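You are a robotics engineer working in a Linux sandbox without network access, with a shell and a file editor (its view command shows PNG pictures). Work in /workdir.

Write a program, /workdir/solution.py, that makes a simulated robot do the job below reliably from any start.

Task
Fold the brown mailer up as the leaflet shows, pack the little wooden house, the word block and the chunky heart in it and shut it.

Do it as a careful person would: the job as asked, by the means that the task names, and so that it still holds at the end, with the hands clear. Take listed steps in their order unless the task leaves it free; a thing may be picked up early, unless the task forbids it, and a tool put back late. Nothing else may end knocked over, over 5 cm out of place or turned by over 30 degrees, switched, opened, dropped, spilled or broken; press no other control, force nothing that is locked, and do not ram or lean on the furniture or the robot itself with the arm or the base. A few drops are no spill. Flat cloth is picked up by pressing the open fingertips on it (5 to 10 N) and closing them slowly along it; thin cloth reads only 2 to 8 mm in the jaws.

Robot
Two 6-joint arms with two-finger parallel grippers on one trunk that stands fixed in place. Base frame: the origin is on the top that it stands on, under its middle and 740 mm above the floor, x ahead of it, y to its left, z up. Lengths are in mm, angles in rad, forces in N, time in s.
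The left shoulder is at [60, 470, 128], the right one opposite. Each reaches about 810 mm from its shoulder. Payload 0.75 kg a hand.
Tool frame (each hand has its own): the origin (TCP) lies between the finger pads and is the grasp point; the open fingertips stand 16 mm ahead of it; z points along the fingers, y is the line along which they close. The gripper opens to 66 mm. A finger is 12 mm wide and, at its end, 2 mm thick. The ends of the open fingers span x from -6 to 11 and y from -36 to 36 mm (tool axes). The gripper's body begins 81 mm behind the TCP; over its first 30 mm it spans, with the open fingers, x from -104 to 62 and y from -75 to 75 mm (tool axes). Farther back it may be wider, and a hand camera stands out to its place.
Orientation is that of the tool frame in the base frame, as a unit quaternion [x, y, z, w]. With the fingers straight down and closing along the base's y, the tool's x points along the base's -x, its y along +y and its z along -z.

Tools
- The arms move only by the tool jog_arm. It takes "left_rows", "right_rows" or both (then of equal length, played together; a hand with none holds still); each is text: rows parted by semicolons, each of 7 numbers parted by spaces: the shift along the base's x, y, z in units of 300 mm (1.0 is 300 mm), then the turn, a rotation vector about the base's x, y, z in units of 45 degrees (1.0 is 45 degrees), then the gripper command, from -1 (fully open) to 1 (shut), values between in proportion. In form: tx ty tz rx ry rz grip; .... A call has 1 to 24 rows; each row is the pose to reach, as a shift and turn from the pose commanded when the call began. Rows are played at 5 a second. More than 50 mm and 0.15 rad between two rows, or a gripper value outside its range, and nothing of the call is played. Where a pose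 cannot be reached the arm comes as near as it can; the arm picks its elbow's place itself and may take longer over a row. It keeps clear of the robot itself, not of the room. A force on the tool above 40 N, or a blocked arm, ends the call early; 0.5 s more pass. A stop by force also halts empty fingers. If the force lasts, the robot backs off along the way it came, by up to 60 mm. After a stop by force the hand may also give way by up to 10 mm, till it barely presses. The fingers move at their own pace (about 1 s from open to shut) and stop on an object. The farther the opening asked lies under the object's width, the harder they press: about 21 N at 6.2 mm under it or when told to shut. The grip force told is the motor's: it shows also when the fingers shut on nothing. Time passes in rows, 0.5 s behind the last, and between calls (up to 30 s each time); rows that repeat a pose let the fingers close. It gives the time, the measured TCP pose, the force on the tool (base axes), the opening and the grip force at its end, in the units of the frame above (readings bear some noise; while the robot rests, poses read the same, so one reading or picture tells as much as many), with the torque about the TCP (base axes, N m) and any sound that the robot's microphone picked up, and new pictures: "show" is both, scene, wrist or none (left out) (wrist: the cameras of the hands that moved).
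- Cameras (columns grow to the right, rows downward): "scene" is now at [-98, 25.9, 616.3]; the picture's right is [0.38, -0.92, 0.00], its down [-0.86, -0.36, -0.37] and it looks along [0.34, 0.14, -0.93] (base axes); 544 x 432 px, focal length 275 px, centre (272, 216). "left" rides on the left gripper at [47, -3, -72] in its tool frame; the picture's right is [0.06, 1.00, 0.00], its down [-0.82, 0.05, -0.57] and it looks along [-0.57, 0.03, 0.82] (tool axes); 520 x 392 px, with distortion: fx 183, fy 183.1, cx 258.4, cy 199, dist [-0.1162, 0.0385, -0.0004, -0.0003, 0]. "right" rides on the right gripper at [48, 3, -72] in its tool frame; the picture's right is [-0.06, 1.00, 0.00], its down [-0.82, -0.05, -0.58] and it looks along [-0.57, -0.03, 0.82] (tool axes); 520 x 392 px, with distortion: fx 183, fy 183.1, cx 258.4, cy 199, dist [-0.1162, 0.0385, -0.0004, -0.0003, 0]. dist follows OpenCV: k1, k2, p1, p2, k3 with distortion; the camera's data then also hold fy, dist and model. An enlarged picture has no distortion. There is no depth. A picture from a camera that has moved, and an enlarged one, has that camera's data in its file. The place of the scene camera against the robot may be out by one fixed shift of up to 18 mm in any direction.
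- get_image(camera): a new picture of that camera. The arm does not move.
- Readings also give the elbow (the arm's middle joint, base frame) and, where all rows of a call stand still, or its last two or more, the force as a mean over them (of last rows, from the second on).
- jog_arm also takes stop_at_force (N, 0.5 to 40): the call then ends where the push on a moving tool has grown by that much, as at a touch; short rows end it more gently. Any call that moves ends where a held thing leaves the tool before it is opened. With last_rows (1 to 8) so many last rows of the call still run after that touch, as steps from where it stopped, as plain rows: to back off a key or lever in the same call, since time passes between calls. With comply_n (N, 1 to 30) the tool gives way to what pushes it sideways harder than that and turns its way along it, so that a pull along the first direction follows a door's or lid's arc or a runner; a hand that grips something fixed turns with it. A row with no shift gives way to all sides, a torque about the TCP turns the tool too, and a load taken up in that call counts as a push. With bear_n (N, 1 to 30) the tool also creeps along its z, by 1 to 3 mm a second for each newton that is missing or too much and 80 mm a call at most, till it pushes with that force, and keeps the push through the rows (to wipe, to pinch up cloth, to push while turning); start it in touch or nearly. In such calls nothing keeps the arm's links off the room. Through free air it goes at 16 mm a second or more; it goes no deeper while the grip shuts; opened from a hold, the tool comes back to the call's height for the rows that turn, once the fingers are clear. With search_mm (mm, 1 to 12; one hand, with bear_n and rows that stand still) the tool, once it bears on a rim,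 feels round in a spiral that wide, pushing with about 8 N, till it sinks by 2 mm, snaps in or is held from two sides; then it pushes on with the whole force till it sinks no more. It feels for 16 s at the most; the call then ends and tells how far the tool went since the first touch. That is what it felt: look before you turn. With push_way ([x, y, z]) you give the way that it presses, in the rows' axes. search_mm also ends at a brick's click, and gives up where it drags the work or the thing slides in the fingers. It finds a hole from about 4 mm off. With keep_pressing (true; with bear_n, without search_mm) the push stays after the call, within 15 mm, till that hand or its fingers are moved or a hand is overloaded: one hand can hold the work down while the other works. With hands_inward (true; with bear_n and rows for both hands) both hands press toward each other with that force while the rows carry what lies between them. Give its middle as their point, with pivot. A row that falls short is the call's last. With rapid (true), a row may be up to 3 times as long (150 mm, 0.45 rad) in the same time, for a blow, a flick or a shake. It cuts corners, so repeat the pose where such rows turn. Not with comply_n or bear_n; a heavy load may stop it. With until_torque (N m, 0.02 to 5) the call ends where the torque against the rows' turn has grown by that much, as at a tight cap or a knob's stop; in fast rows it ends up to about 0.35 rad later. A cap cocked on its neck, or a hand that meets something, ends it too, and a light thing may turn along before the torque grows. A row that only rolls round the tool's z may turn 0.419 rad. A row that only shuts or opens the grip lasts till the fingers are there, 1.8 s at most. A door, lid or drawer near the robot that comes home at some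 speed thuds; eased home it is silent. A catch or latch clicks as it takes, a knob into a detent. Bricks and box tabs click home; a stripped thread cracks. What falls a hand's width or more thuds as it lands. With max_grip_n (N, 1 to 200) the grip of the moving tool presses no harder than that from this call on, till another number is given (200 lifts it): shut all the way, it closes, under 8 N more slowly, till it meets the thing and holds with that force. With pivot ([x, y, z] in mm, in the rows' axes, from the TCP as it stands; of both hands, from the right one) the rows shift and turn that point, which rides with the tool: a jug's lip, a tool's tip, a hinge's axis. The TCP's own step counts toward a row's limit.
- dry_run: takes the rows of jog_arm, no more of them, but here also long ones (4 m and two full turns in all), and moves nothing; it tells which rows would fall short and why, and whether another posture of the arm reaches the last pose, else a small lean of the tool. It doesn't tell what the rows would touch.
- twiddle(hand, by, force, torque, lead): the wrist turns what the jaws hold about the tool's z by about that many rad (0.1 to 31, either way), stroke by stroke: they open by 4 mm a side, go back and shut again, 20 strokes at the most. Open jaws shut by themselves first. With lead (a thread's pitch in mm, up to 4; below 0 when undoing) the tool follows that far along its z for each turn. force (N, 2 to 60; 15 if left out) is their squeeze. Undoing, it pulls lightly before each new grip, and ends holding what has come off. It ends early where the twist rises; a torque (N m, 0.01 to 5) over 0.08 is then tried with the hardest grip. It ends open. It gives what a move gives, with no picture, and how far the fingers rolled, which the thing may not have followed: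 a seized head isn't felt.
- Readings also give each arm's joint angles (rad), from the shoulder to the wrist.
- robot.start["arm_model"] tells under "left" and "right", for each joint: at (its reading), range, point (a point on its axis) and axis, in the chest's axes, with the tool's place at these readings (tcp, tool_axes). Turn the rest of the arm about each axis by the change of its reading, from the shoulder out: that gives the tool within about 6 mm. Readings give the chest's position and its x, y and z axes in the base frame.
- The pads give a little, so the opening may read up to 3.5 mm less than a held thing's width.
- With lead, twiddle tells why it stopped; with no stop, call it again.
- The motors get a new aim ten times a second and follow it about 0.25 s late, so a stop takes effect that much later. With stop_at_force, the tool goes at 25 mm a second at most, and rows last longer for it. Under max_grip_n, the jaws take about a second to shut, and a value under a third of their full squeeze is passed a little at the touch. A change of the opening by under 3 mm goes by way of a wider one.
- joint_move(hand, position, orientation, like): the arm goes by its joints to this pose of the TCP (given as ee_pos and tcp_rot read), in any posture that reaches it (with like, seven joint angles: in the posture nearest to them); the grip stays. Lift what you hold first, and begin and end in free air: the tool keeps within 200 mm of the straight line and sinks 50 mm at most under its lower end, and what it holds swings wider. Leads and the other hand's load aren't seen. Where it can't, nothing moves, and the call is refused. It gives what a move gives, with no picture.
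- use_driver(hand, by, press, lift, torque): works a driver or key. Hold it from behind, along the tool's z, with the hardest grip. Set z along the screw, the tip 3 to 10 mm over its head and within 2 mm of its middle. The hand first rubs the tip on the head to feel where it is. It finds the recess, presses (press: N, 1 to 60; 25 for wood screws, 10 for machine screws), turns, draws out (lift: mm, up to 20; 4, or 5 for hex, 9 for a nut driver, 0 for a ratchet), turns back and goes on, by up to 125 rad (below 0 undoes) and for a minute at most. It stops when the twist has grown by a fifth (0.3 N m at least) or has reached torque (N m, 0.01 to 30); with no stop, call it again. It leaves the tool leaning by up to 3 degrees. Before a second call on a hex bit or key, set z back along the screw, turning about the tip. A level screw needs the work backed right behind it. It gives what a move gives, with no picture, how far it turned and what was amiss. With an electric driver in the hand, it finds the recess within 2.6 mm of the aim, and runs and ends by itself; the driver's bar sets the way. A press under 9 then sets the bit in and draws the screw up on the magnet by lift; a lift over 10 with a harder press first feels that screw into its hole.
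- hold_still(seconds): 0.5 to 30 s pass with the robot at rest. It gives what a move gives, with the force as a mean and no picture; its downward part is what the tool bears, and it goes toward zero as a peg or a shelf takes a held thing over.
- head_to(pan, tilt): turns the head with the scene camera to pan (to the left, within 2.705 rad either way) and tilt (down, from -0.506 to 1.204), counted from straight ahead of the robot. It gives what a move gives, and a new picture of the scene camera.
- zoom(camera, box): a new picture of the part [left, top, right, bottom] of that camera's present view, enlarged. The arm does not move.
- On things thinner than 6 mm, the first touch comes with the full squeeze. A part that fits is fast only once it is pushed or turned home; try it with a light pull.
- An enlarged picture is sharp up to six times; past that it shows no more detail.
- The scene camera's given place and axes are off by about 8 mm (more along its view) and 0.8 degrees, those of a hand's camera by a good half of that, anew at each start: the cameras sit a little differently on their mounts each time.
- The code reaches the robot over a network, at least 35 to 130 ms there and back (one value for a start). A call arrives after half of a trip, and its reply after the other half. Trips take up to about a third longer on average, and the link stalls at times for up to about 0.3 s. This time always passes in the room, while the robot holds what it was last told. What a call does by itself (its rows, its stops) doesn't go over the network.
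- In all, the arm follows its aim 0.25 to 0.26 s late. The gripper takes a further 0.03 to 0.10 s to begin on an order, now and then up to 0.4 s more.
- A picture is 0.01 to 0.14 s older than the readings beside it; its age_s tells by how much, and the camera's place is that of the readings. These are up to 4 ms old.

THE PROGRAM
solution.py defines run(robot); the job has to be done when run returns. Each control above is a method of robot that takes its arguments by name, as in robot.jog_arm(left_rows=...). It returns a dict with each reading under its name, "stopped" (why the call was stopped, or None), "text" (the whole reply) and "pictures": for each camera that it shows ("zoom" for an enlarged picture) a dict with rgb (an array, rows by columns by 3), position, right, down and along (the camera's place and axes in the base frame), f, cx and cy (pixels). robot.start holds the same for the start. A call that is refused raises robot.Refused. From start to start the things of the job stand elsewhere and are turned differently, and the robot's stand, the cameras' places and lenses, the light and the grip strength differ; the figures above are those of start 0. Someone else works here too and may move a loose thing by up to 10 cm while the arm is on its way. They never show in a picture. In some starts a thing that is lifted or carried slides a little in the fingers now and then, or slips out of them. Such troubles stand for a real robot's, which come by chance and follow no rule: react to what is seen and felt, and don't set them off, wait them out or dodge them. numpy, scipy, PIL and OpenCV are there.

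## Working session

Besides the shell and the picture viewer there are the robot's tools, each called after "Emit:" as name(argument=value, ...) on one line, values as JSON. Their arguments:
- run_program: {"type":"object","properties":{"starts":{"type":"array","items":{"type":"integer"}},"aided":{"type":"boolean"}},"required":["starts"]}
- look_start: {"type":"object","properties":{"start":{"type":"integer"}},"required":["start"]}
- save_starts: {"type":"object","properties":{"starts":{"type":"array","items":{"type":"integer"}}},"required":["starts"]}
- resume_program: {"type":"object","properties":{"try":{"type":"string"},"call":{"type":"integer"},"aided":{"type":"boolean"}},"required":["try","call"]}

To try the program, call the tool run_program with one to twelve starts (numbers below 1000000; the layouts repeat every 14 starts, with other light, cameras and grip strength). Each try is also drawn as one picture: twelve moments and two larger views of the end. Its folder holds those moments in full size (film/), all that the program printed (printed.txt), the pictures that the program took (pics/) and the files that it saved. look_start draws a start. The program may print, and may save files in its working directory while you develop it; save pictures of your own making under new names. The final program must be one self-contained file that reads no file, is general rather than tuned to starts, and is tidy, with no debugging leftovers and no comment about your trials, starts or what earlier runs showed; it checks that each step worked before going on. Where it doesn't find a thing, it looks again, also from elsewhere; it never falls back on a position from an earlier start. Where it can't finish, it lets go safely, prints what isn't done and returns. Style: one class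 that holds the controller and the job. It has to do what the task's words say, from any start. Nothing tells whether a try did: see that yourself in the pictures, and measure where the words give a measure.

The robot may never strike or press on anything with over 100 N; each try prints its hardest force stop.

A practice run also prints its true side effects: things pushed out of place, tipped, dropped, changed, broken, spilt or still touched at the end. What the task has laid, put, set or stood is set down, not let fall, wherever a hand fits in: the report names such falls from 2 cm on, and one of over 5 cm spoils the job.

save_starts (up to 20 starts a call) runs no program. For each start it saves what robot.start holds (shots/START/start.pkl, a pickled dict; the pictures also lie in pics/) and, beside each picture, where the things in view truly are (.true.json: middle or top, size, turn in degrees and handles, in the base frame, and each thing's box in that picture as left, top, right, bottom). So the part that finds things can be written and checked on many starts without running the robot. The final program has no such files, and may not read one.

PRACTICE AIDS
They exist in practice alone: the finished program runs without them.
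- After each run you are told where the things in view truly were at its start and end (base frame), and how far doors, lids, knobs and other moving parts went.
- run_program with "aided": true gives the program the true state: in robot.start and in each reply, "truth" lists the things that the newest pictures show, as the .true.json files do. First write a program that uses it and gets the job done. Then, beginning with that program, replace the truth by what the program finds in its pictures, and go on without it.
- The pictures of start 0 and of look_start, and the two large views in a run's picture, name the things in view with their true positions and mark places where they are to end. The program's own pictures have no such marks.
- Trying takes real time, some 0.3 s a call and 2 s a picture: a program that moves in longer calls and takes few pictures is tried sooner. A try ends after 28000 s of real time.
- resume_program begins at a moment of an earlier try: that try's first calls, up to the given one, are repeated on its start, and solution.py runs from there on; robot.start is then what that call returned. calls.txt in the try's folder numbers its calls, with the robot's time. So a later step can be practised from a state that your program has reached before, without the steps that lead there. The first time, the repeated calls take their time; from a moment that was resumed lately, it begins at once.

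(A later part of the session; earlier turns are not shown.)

Emit:
resume_program(try="050_start2", call=567, aided=true)

```text
start 2: the program ran to its end; ended at 1882 s after 154 calls; force stops 0; side effects: none; picture: runs/051_start2/film.png
truly, at the start (base frame, mm): brown mailer middle [222.0, -42.0, 2.0], turned 91.0 degrees; little wooden house middle [217.0, 343.0, 13.0], turned -102.0 degrees; brown mailer inside top [218.0, -42.0, 3.0], turned 91.0 degrees; word block middle [209.0, 264.0, 13.0], turned 169.0 degrees; chunky heart middle [225.0, 424.0, 13.0], turned -178.0 degrees; brown mailer front wall middle [303.0, -41.0, 2.0], turned to 0.0 degrees (shut 90.0, open 0.0); brown mailer right front ear middle [300.0, 70.0, 2.0], turned to -0.0 degrees (shut 90.0, open 0.0); brown mailer right outer wall middle [221.0, 78.0, 2.0], turned to -0.0 degrees (shut 90.0, open 0.0); brown mailer right wall top middle [220.0, 110.0, 2.0], turned to 0.0 degrees (shut 90.0, open 0.0); brown mailer right inner wall middle [220.0, 141.0, 2.0], turned to 0.0 degrees (shut 90.0, open 0.0); brown mailer left front ear middle [303.0, -151.0, 2.0], turned to -0.0 degrees (shut 90.0, open 0.0); brown mailer back wall middle [141.0, -43.0, 2.0], turned to -0.0 degrees (shut 90.0, open 0.0); brown mailer right back ear middle [141.0, 68.0, 2.0], turned to 0.0 degrees (shut 90.0, open 0.0); brown mailer left outer wall middle [224.0, -161.0, 2.0], turned to -0.0 degrees (shut 90.0, open 0.0); brown mailer left wall top middle [224.0, -193.0, 2.0], turned to 0.0 degrees (shut 90.0, open 0.0); brown mailer left back ear middle [144.0, -153.0, 2.0], turned to 0.0 degrees (shut 90.0, open 0.0)
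truly, at the end (base frame, mm): brown mailer middle [203.0, -11.0, 2.0], turned -78.0 degrees; little wooden house middle [217.0, 343.0, 13.0], turned -102.0 degrees; brown mailer inside top [207.0, -10.0, 3.0], turned -78.0 degrees; word block middle [209.0, 263.0, 13.0], turned 169.0 degrees; chunky heart middle [225.0, 423.0, 13.0], turned -178.0 degrees; order tray middle [217.0, 343.0, 8.0], turned 174.0 degrees; brown mailer left lid wing middle [238.0, 99.0, 110.0], turned to -7.5 degrees (shut 90.0, open 0.0); brown mailer right lid wing middle [252.0, -80.0, 111.0], turned to 95.0 degrees (shut 90.0, open 0.0); brown mailer right wall top middle [221.0, -96.0, 58.0], turned to 94.1 degrees (shut 90.0, open 0.0); brown mailer right outer wall middle [222.0, -100.0, 30.0], turned to 89.5 degrees (shut 90.0, open 0.0); brown mailer right front ear middle [192.0, -103.0, 29.0], turned to 89.4 degrees (shut 90.0, open 0.0); brown mailer right inner wall middle [220.0, -93.0, 30.0], turned to 85.1 degrees (shut 90.0, open 0.0); brown mailer left wall top middle [185.0, 75.0, 58.0], turned to 95.1 degrees (shut 90.0, open 0.0); brown mailer left back ear middle [214.0, 81.0, 29.0], turned to 89.4 degrees (shut 90.0, open 0.0); brown mailer left outer wall middle [184.0, 78.0, 30.0], turned to 89.5 degrees (shut 90.0, open 0.0); brown mailer left inner wall middle [185.0, 71.0, 30.0], turned to 84.2 degrees (shut 90.0, open 0.0)
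truly, parts that move: brown mailer front wall turns from 90 (shut) to 0 (open) degrees: 0 at the start, 0 to 89.7 on the way, 89.3 at the end; brown mailer right front ear turns from 90 (shut) to 0 (open) degrees: -0 at the start, -0 to 89.5 on the way, 89.4 at the end; brown mailer right outer wall turns from 90 (shut) to 0 (open) degrees: -0 at the start, -0 to 89.6 on the way, 89.5 at the end; brown mailer right wall top turns from 90 (shut) to 0 (open) degrees: 0 at the start, 0 to 95.1 on the way, 94.1 at the end; brown mailer right inner wall turns from 90 (shut) to 0 (open) degrees: 0 at the start, 0 to 85.4 on the way, 85.1 at the end; brown mailer left front ear turns from 90 (shut) to 0 (open) degrees: -0 at the start, -0 to 89.5 on the way, 89.4 at the end; brown mailer back wall turns from 90 (shut) to 0 (open) degrees: -0 at the start, -0 to 89.6 on the way, 89.6 at the end; brown mailer right back ear turns from 90 (shut) to 0 (open) degrees: 0 at the start, 0 to 0 on the way, 0 at the end
0 -32]
    easiest right 0.9/47 9.0/47 9.0/29 3.7/50 0.7/65 9.0/65 9.0/42 2.5/59 *0.6/60 9.0/60
#678 [ 1. 68.  0.]: moved [-0.2  0.5] -0.4 tilt1 TRUE BW=90 tuck=73 w+=95 w-=-6
    r tip [-45.3  20.6 173.4] err [-0.3  0.4 -1.2] F [-8.7  5.4  2.3] w 0.1 q [70 22 70 11 70 53]
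#680 [10. 75.  0.]: moved [-0.4  0.5] -0.6 tilt1 TRUE BW=90 lid=6 tuck=82 w+=95 w-=-8
    r tip [-44.4   2.3 163.7] err [ 0.5  0.4 -0.3] F [-7.3  5.5  3.4] w 0.1 q [72 18 77 11 64 54]
#683 [19. 81.  0.]: moved [-0.6  0.5] -0.5 tilt1 TRUE BW=90 tuck=69 w+=95 w-=-8
    r tip [-44.8 -13.6 152.5] err [ 0.1 -0.1  0.6] F [-5.3  3.4  1.3] w 0.1 q [74 14 86  9 55 57]
#687 [27. 87.  0.]: moved [-0.8  0.9] -0.3 tilt1 TRUE BW=90 tuck=69 w+=95 w-=-8
    r tip [-46.  -26.  139.1] err [-1.   0.3  0.7] F [-2.5  1.1 -2.2] w 0.1 q [77 12 94  5 45 62]
#689 [36. 94.  0.]: moved [-0.8  0.9] -0.3 tilt1 TRUE BW=90 tuck=69 w+=95 w-=-8
    r tip [-45.2 -35.8 123.5] err [-0.2  0.5  0.3] F [-7.1  3.2  0. ] w 0.1 q [ 80  10 100  -2  38  69]
#691 [ 45. 100.   0.]: moved [-1.1  0.9] -0.3 tilt1 TRUE BW=90 tuck=69 w+=95 w-=-8
    r tip [-44.6 -43.5 106.4] err [ 0.4 -0.3 -0.6] F [-6.   2.3 -1.2] w 0.1 q [ 84  10 105 -14  31  84]
#694 [ 49 108   0]: moved [-1.   1.1] -0.6 tilt1 TRUE BW=90 tuck=69 w+=95 w-=-8
    r tip [-45.2 -43.2  96.9] err [-0.2 -0.2 -0.9] F [1.9 0.3 1.7] w 0.1 q [ 84  11 107 -20  29  89]
#696 [ 53 113   0]: moved [-1.   1.1] -0.6 tilt1 TRUE BW=90 tuck=69 w+=95 w-=-8
    r tip [-45.1 -43.4  91.4] err [-0.1 -0.   1.5] F [-0.6 -0.2  2.9] w 0.1 q [ 84  11 107 -20  28  90]
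#698 [ 59 112   0]: moved [-1.   1.1] -0.6 tilt1 TRUE BW=90 tuck=69 w-=-8
    r tip [-45.  -46.4  81.3] err [-0.   0.3  1.2] F [-1.5  0.2  3. ] w 0.1 q [ 85  12 108 -22  26  92]
#700 [ 64 109   0]: moved [-1.   1.1] -0.6 tilt1 TRUE BW=90 tuck=69 w-=-8
    r tip [-44.6 -49.7  71.8] err [ 0.4  0.2 -0.2] F [-0.9  1.2  3.6] w 0.1 q [ 85  13 109 -24  25  95]
#702 [ 68 106   0]: moved [-1.   1.4] -0.5 tilt1 TRUE BW=90 tuck=75 w-=-8
    r tip [-44.8 -52.3  66.1] err [ 0.2 -0.1  0.7] F [-1.3  0.5  4.2] w 0.1 q [ 86  13 110 -26  23  96]
#707 [ 68 106  20]: moved [-1.   1.4] -0.5 tilt1 TRUE BW=90 tuck=69 w-=-8
    r tip [-45.2 -73.5  68. ] err [-0.2 -1.4  0.5] F [-3.1  0.  -2.8] w 0.1 q [ 89  12 111 -28  25 101]
#721 tucked: moved [-1.2  1.7] -0.4 SEEN 0.74 BW=92 FW=88 e+b=88 e+f=87 e-b=90 e-f=93 i+=90 i-=94 lid=62 o+=88 o-=90 t+=90 t-=87 tuck=102 w+=95 w-=126 | ERR [-0.2  0.8] -0.0 i+=4 i-=10 t+=-4 t-=-8 w-=134
== saved tucked call 721 t 1870.2
```

```bash
cd /workdir; head -24 runs/051_start2/printed.txt | cut -c1-210
```

```text
    easiest right *0.2/37 0.2/35
    easiest left 0.3/7:w-@0 0.3/7:w-@0 0.8/22 0.8/25 0.6/43 *0.5/44
#578 held: moved [-0.6 -0.6] -0.3 tilt2 TRUE BW=86 tuck=69 w-=-5
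#590 third: moved [-2.2 -3.3] -1.3 tilt2 TRUE lid=5 w+=31 w-=-5
#594 half: moved [-2.5 -4.9] -2.0 tilt2 TRUE lid=4 w+=82 w-=-5
#600 wing: moved [-2.  -2.6] -0.4 tilt2 TRUE lid=-4 tuck=69 w+=160 w-=-5
    r tip [ 47.   51.3 112.2] err [-0.   1.1 -0. ] F [ 2.6 -2.6  1.2] w 19.0 q [ 42  16 125 -77 -61  40]
    route left 0.72/11:w-@11 9.00/54:o-@0 3.96/52:o-@0 9.00/52:o-@0 9.00/54:o-@0 9.00/35:o-@0 9.00/54:o-@0 7.04/54:o-@0 1.88/32:o-@0
#621 wing: moved [-2.8 -3.2] -0.0 SEEN 0.93 BW=91 FW=88 e+b=88 e+f=86 e-b=90 e-f=92 i+=89 i-=93 o+=89 o-=89 t+=89 t-=89 tuck=68 w+=95 w-=-6 | ERR [0.4 0. ] -0.2 i+=4 i-=9 t+=-4 t-=-6
    easiest left 0.3/34 *0.3/37
    easiest right *0.2/39 0.2/39
#627 held: moved [ 0.5 -0.1] 0.1 tilt4 TRUE BW=90 tuck=69 w+=95
#637 third: moved [2.1 0.2] 0.2 tilt3 TRUE w+=95 w-=-4
#641 half: moved [2.5 0.4] 0.2 tilt3 TRUE w+=95 w-=-4
#647 wing: moved [3.2 0.3] 0.4 tilt3 TRUE w+=95 w-=-4
    l tip [-47.1  45.5 112.7] err [-0.1  1.5  0.6] F [-2.2 -0.4  1.3] w 19.3 q [ 58   5 142 -23 -44  13]
#667 wing: moved [4.  0.8] 0.2 SEEN 0.87 BW=92 FW=88 e+b=88 e+f=87 e-b=90 e-f=92 i+=89 i-=94 o+=89 o-=89 t+=90 t-=88 tuck=68 w+=95 w-=126 | ERR [ 0.2 -0.2] 0.2 i+=4 i-=10 t+=-5 t-=-7 w-=131
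== saved wing2 call 667 t 1782.5
    easiest left 0.3/38 *0.3/38
#673 held: moved [-0.2  0.2] -0.5 tilt1 TRUE BW=90 tuck=68 w+=95 w-=-6
    l tip [-85.   14.8  59.7] err [-1.1  0.  -0.4] F [ 2.  -1.2 26.4] w 0.0 q [ 55   3 135  92  30 -32]
    easiest right 0.9/47 9.0/47 9.0/29 3.7/50 0.7/65 9.0/65 9.0/42 2.5/59 *0.6/60 9.0/60
#678 [ 1. 68.  0.]: moved [-0.2  0.5] -0.4 tilt1 TRUE BW=90 tuck=73 w+=95 w-=-6
    r tip [-45.3  20.6 173.4] err [-0.3  0.4 -1.2] F [-8.7  5.4  2.3] w 0.1 q [70 22 70 11 70 53]
```

```bash
cd /workdir && wc -l src/*.py && ls runs | tail -5
```

```text
   71 src/dev.py
  192 src/p0.py
  212 src/p1.py
  174 src/p2.py
  164 src/p2b.py
  434 src/p3.py
  107 src/p4.py
    6 src/x.py
 1360 total
047_start2
048_start2
049_start2
050_start2
051_start2
```

```bash
cd /workdir && cat src/p0.py src/p1.py
```

```text
"""Folds the brown mailer, packs the three things in it and shuts it.

Lengths are in mm. Poses are 4 x 4 matrices. A hand's pose has the tool's axes and lies midway
between the ends of the fingers. The mailer's frame lies under the middle of its floor, with
y towards the lid. Its panels are described on the flat blank, and their angles are in degrees.
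"""
import contextlib
import itertools
import math

import cv2
import numpy as np
from scipy.ndimage import gaussian_filter, map_coordinates, maximum_filter
from scipy.optimize import least_squares
from scipy.spatial.distance import cdist

HANDS = {'left': 1, 'right': -1}
JOINTS = [0, 1, 3, 4, 5, 6]
JOINT_PLAY = np.array([2.8, 8.5, 7.5, 3, 4.5, 2.8]) / 1e3
JOINT_PLAY_BY_LOAD = np.array([0, 10, 0, 0, 0, 0]) / 1e6
JOINT_SAG_BY_LOAD = np.array([0, 25, 12, 85, 70, 0]) / 1e6
JOINT_STIFFNESS = np.array([80, 400, 350, 30, 55, 15]) * 1e3
HAND_BOXES = (((-26, 26), (-32, 32), (-97, -66)), ((-20, 20), (-75, 75), (-127, -97)), ((35, 62), (-14, 14), (-101, -76)),
              ((-104, -60), (-22, 22), (-151, -101)), ((-32, 32), (-32, 32), (-240, -127)))
HAND_GRAIN = 10
HAND_BODY = np.array([point for box in HAND_BOXES for point in itertools.product(
    *(np.linspace(low + HAND_GRAIN, high - HAND_GRAIN, (high - low) // 19) for low, high in box))])
MAST_LEAN = np.array([-0.15, 0.0])
MAST_RADIUS = 35
FINGER_END = 16
JAW = 66
CARD = 3
UP = np.array([0.0, 0.0, 1.0])
SIDES = (1, -1)
FRONT, BACK = -1, 1


def vec(*values):
    return np.array(values, float)


def unit(v):
    v = np.asarray(v, float)
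    return v / np.linalg.norm(v, axis=-1, keepdims=True)


def rigid(point=(0, 0, 0), rotvec=(0, 0, 0)):
    pose = np.eye(4)
    pose[:3, :3] = cv2.Rodrigues(np.asarray(rotvec, float))[0]
    pose[:3, 3] = point
    return pose


def turn(axis, angle, point=(0, 0, 0)):
    pose = rigid(rotvec=np.asarray(axis) * angle)
    pose[:3, 3] = point - pose[:3, :3] @ point
    return pose


def apply(pose, points):
    return np.asarray(points, float) @ pose[:3, :3].T + pose[:3, 3]


def between(start, end):
    """The shift and the rotation vector that lead from one pose to another."""
    rotation = end[:3, :3] @ start[:3, :3].T
    angle = math.acos(np.clip((np.trace(rotation) - 1) / 2, -1, 1))
    skew = (rotation - rotation.T)[[2, 0, 1], [1, 2, 0]] / 2
    rotvec = skew / np.sinc(angle / np.pi) if angle < 3 else cv2.Rodrigues(rotation)[0].ravel()
    return np.r_[end[:3, 3] - start[:3, 3], rotvec]


def shifted(pose, shift, rotvec=(0, 0, 0)):
    result = rigid(rotvec=rotvec) @ pose
    result[:3, 3] = pose[:3, 3] + shift
    return result


def tool(point, along, closing):
    """The pose of a hand whose fingers point along one direction and close along another."""
    z = unit(along)
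    y = unit(closing - z * (z @ closing))
    return np.vstack([np.column_stack([np.cross(y, z), y, z, point]), [0, 0, 0, 1]])


def project(camera, points):
    local = (points - camera['position']) @ np.array([camera[k] for k in ('right', 'down', 'along')]).T
    x, y = np.moveaxis(local[..., :2] / np.maximum(local[..., 2:], 1), -1, 0)
    k1, k2, p1, p2, k3 = camera.get('dist', np.zeros(5))
    r2 = np.minimum(x * x + y * y, 9)
    k = 1 + r2 * (k1 + r2 * (k2 + r2 * k3))
    return np.stack([camera['cx'] + camera['f'] * (x * k + 2 * p1 * x * y + p2 * (r2 + 2 * x * x)),
                     camera['cy'] + camera.get('fy', camera['f']) * (y * k + p1 * (r2 + 2 * y * y) + 2 * p2 * x * y)], -1)


def carried(camera, motion):
    """The camera after a rigid motion."""
    axes = {k: motion[:3, :3] @ camera[k] for k in ('right', 'down', 'along')}
    return {**camera, **axes, 'position': apply(motion, camera['position'])}


def peak(profiles, steps, span):
    """Where each profile has its highest peak, near ones preferred, and how high that is."""
    best = np.clip((profiles * np.exp(-0.5 * (steps / span) ** 2)).argmax(1), 1, len(steps) - 2)
    before, height, after = (profiles[np.arange(len(best)), best + k] for k in (-1, 0, 1))
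    fraction = np.clip(0.5 * (before - after) / (before - 2 * height + after - 1e-9), -1, 1)
    return steps[best] + (steps[1] - steps[0]) * fraction, height


def blank_panels():
    """Each panel's parent, a point on its crease, the way out from the crease and its outline."""
    def mirrored(half):
        return half + [(-x, y) for x, y in half[::-1]]

    def band(x0, y0, x1, y1):
        return [(x0, -y0), (x1, -y1), (x1, y1), (x0, y0)]

    wall = [(87.4, 52.5), (87.4, 109.7)]
    notch = [(10.8, 109.7), (9.4, 104.2), (5.4, 100.2), (1, 98.8)]
    ear = [(87.4, 55.7), (131.5, 55.7), (135.4, 59.6), (135.4, 91.8), (111, 106), (87.4, 107.5)]
    wing = [(79.5, 112.5), (87, 113.5), (103, 122), (114, 135), (126.7, 156), (126.7, 187.5), (79.5, 204)]
    panels = {
        'floor': (None, (0, 0), (0, 0), band(-90.7, 52.5, 90.7, 52.5)),
        ('wall', FRONT): ('floor', (0, -52.5), (0, -1), [(x, -y) for x, y in mirrored(wall + notch)]),
        ('wall', BACK): ('floor', (0, 52.5), (0, 1), mirrored(wall)),
        'lid': (('wall', BACK), (0, 109.7), (0, 1), mirrored([(79.5, 109.7), (79.5, 210.8)])),
        'tuck': ('lid', (0, 210.8), (0, 1),
                 mirrored([(74.3, 210.8), (74.3, 238), (71, 250), (62.5, 258.3), (51, 261.4)]))}
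    for s in SIDES:
        for name, parent, x, outline in (
                (('outer', s), 'floor', 90.7, band(90.7, 54.2, 147.8, 54.2)),
                (('top', s), ('outer', s), 147.8, band(147.8, 49.8, 154.4, 49.8)),
                (('inner', s), ('top', s), 154.4, band(154.4, 49.4, 208.8, 47)),
                (('ear', s, FRONT), ('wall', FRONT), 87.4, [(x, -y) for x, y in ear]),
                (('ear', s, BACK), ('wall', BACK), 87.4, ear),
                (('wing', s), 'lid', 79.5, wing)):
            panels[name] = (parent, (s * x, 0), (s, 0), [(s * x, y) for x, y in outline])
    result = {}
    for name, (parent, crease, out, outline) in panels.items():
        outline = np.array(outline, float)
        if cv2.contourArea(outline.astype(np.float32), True) < 0:
            outline = outline[::-1]
        hull = cv2.convexHull(outline.astype(np.float32))[:, 0].astype(float)
        sides = unit(np.roll(hull, -1, 0) - hull)[:, ::-1] * (1, -1)
        result[name] = {'parent': parent, 'crease': vec(*crease, CARD / 2), 'out': vec(*out, 0), 'outline': outline,
                        'axis': np.cross(vec(*out, 0), UP), 'sides': sides, 'limits': (sides * hull).sum(1)}
    return result


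PANELS = blank_panels()


def flap(side, outer, roll):
    """The angles of a side flap's three creases."""
    return {('outer', side): outer, ('top', side): roll / 2, ('inner', side): roll / 2}


def contains(outline, points):
    """Which of the points lie in a polygon."""
    a, b = outline, np.roll(outline, -1, 0)
    x, y = points[:, :1], points[:, 1:2]
    crosses = (a[:, 1] > y) != (b[:, 1] > y)
    return (crosses & (x < a[:, 0] + (y - a[:, 1]) * (b[:, 0] - a[:, 0]) / (b[:, 1] - a[:, 1] + 1e-9))).sum(1) % 2 == 1


def blank_edges(step=4):
    """Points along the cut edges of the flat blank: panel, point, outward normal, is it a crease."""
    slots = [np.array([(81.5, 16.5), (81.5, 38.6), (86.2, 38.6), (86.2, 16.5)])[::sx * sy] * (sx, sy)
             for sx in SIDES for sy in SIDES]
    rings = [(name, panel['outline']) for name, panel in PANELS.items()] + [('floor', slot) for slot in slots]
    names, points, normals = [], [], []
    for name, ring in rings:
        for a, b in zip(ring, np.roll(ring, -1, 0)):
            length = np.linalg.norm(b - a)
            count = int(length / step) if length > 6 else 0
            for t in (np.arange(count) + 0.5) / max(count, 1):
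                names.append(list(PANELS).index(name))
                points.append([*(a + (b - a) * t), CARD])
                normals.append([(b - a)[1] / length, (a - b)[0] / length, 0])
    names, points, normals = np.array(names), np.array(points), np.array(normals)
    beyond = (points + 0.3 * normals)[:, :2]
    joined = np.any([contains(p['outline'], beyond) & (names != i) for i, p in enumerate(PANELS.values())], 0)
    return names, points, normals, joined, (normals * np.array([p['out'] for p in PANELS.values()])[names]).sum(1) < -0.99


EDGE_PANEL, EDGE_POINT, EDGE_NORMAL, EDGE_JOINED, EDGE_CREASE = blank_edges()


class Failed(Exception):
    """A step of the job could not be done."""


class MailerJob:
    """The controller of the two arms, what they know of the mailer, and the job."""

    def __init__(self, robot):
        self.robot = robot
        self.reply = robot.start
        self.model = {h: self.read_model(robot.start['arm_model'][h]) for h in HANDS}
        self.offset = {h: np.zeros(6) for h in HANDS}
        self.mount = {h: np.zeros(6) for h in (*HANDS, 'scene')}
        self.bias = {h: np.zeros(6) for h in HANDS}
        self.slack = {h: np.zeros(6) for h in HANDS}
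        self.aim = {h: self.joints(h) for h in HANDS}
        self.wanted = dict(self.aim)
        self.opening = {h: JAW for h in HANDS}
        self.view = robot.start['pictures']['scene']
        self.place = np.eye(4)
        self.angles = {name: 0.0 for name in PANELS}

    # Kinematics

    def read_model(self, model):
        chest = vec(*self.reply['chest position'])
        end = tool(chest + model['tcp'], model['tool_axes'][2], vec(*model['tool_axes'][1]))
        return {'at': np.array(model['at'])[JOINTS], 'range': np.array(model['range'])[JOINTS],
                'point': np.array(model['point'])[JOINTS] + chest, 'axis': unit(np.array(model['axis'])[JOINTS]),
                'end': end @ rigid((0, 0, FINGER_END))}

    def forward(self, hand, q):
        """The hand's pose, the Jacobian and the joints' places."""
        model, pose, axes, points = self.model[hand], np.eye(4), [], []
        for axis, point, angle in zip(model['axis'], model['point'], q - model['at']):
            axes.append(pose[:3, :3] @ axis)
            points.append(apply(pose, point))
            pose = pose @ turn(axis, angle, point)
        pose, axes, points = pose @ model['end'], np.array(axes), np.array(points)
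        return pose, np.vstack([np.cross(axes, pose[:3, 3] - points).T, axes.T]), points

    def inverse(self, hand, pose, q):
        weight = vec(1, 1, 1, 200, 200, 200)
        for _ in range(60):
            now, jacobian, _ = self.forward(hand, q)
            error, jacobian = between(now, pose) * weight, jacobian * weight[:, None]
            if np.linalg.norm(error) < 0.05:
                break
            step = np.linalg.solve(jacobian.T @ jacobian + 25 * np.eye(6), jacobian.T @ error)
            q = q + step * min(1, 0.3 / np.abs(step).max())
        return q

    def posture(self, hand, poses):
        """How awkward a path is at best (over 1: not to be tried), and the joint angles that it begins with."""
        wrist = apply(poses[0], (0, 0, -216)) - self.model[hand]['point'][1]
        q = self.inverse(hand, poses[0], vec(-math.atan2(wrist[1], wrist[0]), 0, 1.6, 0, 1, 0))
        flipped = self.inverse(hand, poses[0], q * vec(1, 1, 1, 1, -1, 1) + vec(0, 0, 0, np.pi, 0, np.pi))
        starts = (np.array([q, flipped]) + np.pi) % (2 * np.pi) - np.pi
        return min(((self.strain(hand, poses, q), q) for q in starts), key=lambda choice: choice[0])

    def strain(self, hand, poses, q):
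        """Grows near the joints' ends, with a straight wrist or elbow, near the mast and with the elbow far out."""
        limits, bend, worst = self.model[hand]['range'], np.sign(q[4]), 0
        for pose in poses:
            q = self.inverse(hand, pose, q)
            now, _, points = self.forward(hand, q)
            body = apply(pose, HAND_BODY)
            mast = np.linalg.norm(body[:, :2] - np.outer(body[:, 2], MAST_LEAN), axis=1) - HAND_GRAIN
            margins = (np.minimum(q - limits[:, 0], limits[:, 1] - q).min() / 0.1, bend * q[4] / 0.15, q[2] / 0.35,
                       (mast.min() - MAST_RADIUS) / 20)
            worst = max(worst, 1 / max(min(margins), 1e-3), np.abs(between(now, pose)[:3]).max(),
                        (abs(points[2, 1]) - 490) / 30)
        return worst + (abs(q[3]) + abs(q[5])) / 50

    # Readings

    def read_pose(self, hand):
        x, y, z, w = self.reply[hand + '_tcp_rot']
        size = math.hypot(x, y, z)
        rotvec = vec(x, y, z) / max(size, 1e-9) * 2 * math.atan2(size, w)
        return rigid(self.reply[hand + '_ee_pos'], rotvec) @ rigid((0, 0, FINGER_END))

    def joints(self, hand):
        return self.inverse(hand, self.read_pose(hand), np.array(self.reply[hand + '_joint angles'])[JOINTS])

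    def pose(self, hand):
        """Where the hand truly is."""
        return self.forward(hand, self.joints(hand) + self.offset[hand])[0]

    def goal(self, hand):
        """Where the hand was last sent."""
        return self.forward(hand, self.wanted[hand] + self.offset[hand])[0]

    def force(self, hand):
        return vec(*self.reply[hand + '_ft_force'])

    def width(self, hand):
        return self.reply[hand + '_width']

    # Motion

    def move(self, hand, path, step=15, free=True, push=None, openings=None):
        """Leads a hand through a pose or a list of them, and its fingers through the openings.

        The joints' play is taken up in advance. A push is a force that the hand is to exert.
        """
        path = path if isinstance(path, list) else [path]
        poses, widths = [self.goal(hand)], [self.opening[hand]]
        for target, width in zip(path, widths * len(path) if openings is None else openings):
            start, change = poses[-1], between(poses[-1], target)
            count = max(1, math.ceil(max(np.linalg.norm(change[:3]) / step, np.linalg.norm(change[3:]) / 0.07)))
            poses += [shifted(start, change[:3] * i / count, change[3:] * i / count) for i in range(1, count + 1)]
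            widths += list(np.linspace(widths[-1], width, count + 1)[1:])
        self.follow(hand, self.lead(hand, poses[1:], free, push), widths[1:])
        if free:
            self.bias[hand] += 0.6 * (self.wanted[hand] - self.joints(hand))

    def follow(self, hand, aims, openings):
        """Plays a list of joint commands, in rows that are short enough."""
        rows = [np.r_[self.aim[hand], self.opening[hand]]]
        for row in np.column_stack([aims, openings]):
            size = np.abs(row - rows[-1]) @ vec(1.7, 1.7, 1.3, 1, 1, 1, 0)
            rows += list(np.linspace(rows[-1], row, 2 + int(size / 0.12))[1:])
        for first in range(1, len(rows), 24):
            self.play({hand: rows[first:first + 24]})

    def lead(self, hand, poses, free, push):
        """The joint commands that bring the hand to these poses."""
        aims, before = [], self.joints(hand) if free else self.wanted[hand]
        for pose in poses:
            q = self.inverse(hand, pose, self.wanted[hand] + self.offset[hand]) - self.offset[hand]
            aims.append(self.allow_for(hand, q, q - before, push(pose) if callable(push) else push))
            before = q
        return aims

    def allow_for(self, hand, q, change, push=None):
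        """The command under which the joints come to rest at q, for all their sag and play."""
        pose, jacobian, points = self.forward(hand, q)
        weights = ((points[1] + points[2]) / 2, (points[2] + points[4]) / 2, apply(pose, (0, 0, -130)))
        load = np.array([sum(np.cross(UP, weight - points[i]) @ jacobian[3:, i] for weight in weights[i // 2:])
                         for i in range(6)])
        self.slack[hand] = np.clip(self.slack[hand] + change / 0.005, -1, 1)
        self.wanted[hand] = q
        aim = q + self.bias[hand] - JOINT_SAG_BY_LOAD * load + (JOINT_PLAY + JOINT_PLAY_BY_LOAD * abs(load)) * self.slack[hand]
        return aim if push is None else aim + jacobian[:3].T @ push / JOINT_STIFFNESS

    def play(self, aims):
        """Plays one call. Each row holds a joint command and an opening."""
        rows, scale = {}, np.repeat([300, np.pi / 4], 3)
        for hand, path in aims.items():
            start, *ends = (self.forward(hand, q[:6])[0] @ rigid((0, 0, -FINGER_END)) for q in [self.aim[hand], *path])
            rows[hand + '_rows'] = ';'.join(' '.join(f'{v:.5f}' for v in (*between(start, end) / scale, 1 - 2 * q[6] / JAW))
                                            for end, q in zip(ends, path))
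            self.aim[hand], self.opening[hand] = path[-1][:6], path[-1][6]
        self.reply = self.robot.jog_arm(**rows)
        self.check_stop(aims)

    def check_stop(self, hands):
        """After a stop the robot's command is the measured pose again, and the step is over."""
        if self.reply['stopped'] or any(words in self.reply['text'] for words in ('out of reach', 'stopped in')):
            for hand in HANDS if self.reply['stopped'] else hands:
                self.aim[hand] = self.wanted[hand] = self.joints(hand)
                self.slack[hand] = np.zeros(6)
            raise Failed(self.reply['stopped'] or 'a pose was out of reach')

    def settle(self, hand, within=1.5):
        """Corrects a free hand until it is where it was sent."""
        for _ in range(3):
            if np.linalg.norm(between(self.pose(hand), self.goal(hand))[:3]) > within:
                self.move(hand, self.goal(hand))

    def swing_to(self, hand, q):
        """Takes a hand through free air by its joints. The wrist passes its straight pose at the parking place only."""
        q, before = q - self.offset[hand], self.wanted[hand]
        self.bias[hand] = np.zeros(6)
        if q[4] * before[4] < 0:
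            relay = self.relay(hand, q if q[4] < 0 else before)
            first, second = (np.r_[relay[:4], math.copysign(relay[4], end[4]), relay[5]] for end in (before, q))
            self.follow(hand, [first], [self.opening[hand]])
            self.wanted[hand] = first
            self.send(hand, second)
            before = second
        self.follow(hand, [self.allow_for(hand, q, q - before)], [self.opening[hand]])

    def relay(self, hand, q):
        """The joint angles at the parking place from which a hand can swing to q."""
        parking = self.parking(hand)
        return parking if q[4] > 0 else np.r_[parking[:3], q[3], -0.35, q[5]]

    def send(self, hand, aim):
        """Gives a joint command outright, where rows only tell the change."""
        target = self.forward(hand, aim)[0] @ rigid((0, 0, -FINGER_END))
        rotvec = between(np.eye(4), target)[3:]
        angle = np.linalg.norm(rotvec)
        try:
            self.reply = self.robot.joint_move(
                hand=hand, position=target[:3, 3].tolist(), like=np.insert(aim, 2, 0).tolist(),
                orientation=[*(rotvec / angle * math.sin(angle / 2)).tolist(), math.cos(angle / 2)])
        except self.robot.Refused as refusal:
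            self.wanted[hand] = self.joints(hand)
            raise Failed(f'the {hand} arm could not swing round') from refusal
        self.aim[hand] = aim
        self.check_stop([hand])

    def grip(self, hand, opening):
        """Moves the fingers alone. Whatever ends that call early does no harm."""
        with contextlib.suppress(Failed):
            self.play({hand: [np.r_[self.aim[hand], opening]] * 2})

    def parking(self, hand):
        side = HANDS[hand]
        return self.posture(hand, [tool(vec(270, side * 370, 200), vec(0, 0, -1), vec(0.45 * side, 1, 0))])[1]

    def park(self, hand):
        self.swing_to(hand, self.parking(hand))
        self.send(hand, self.aim[hand])
```

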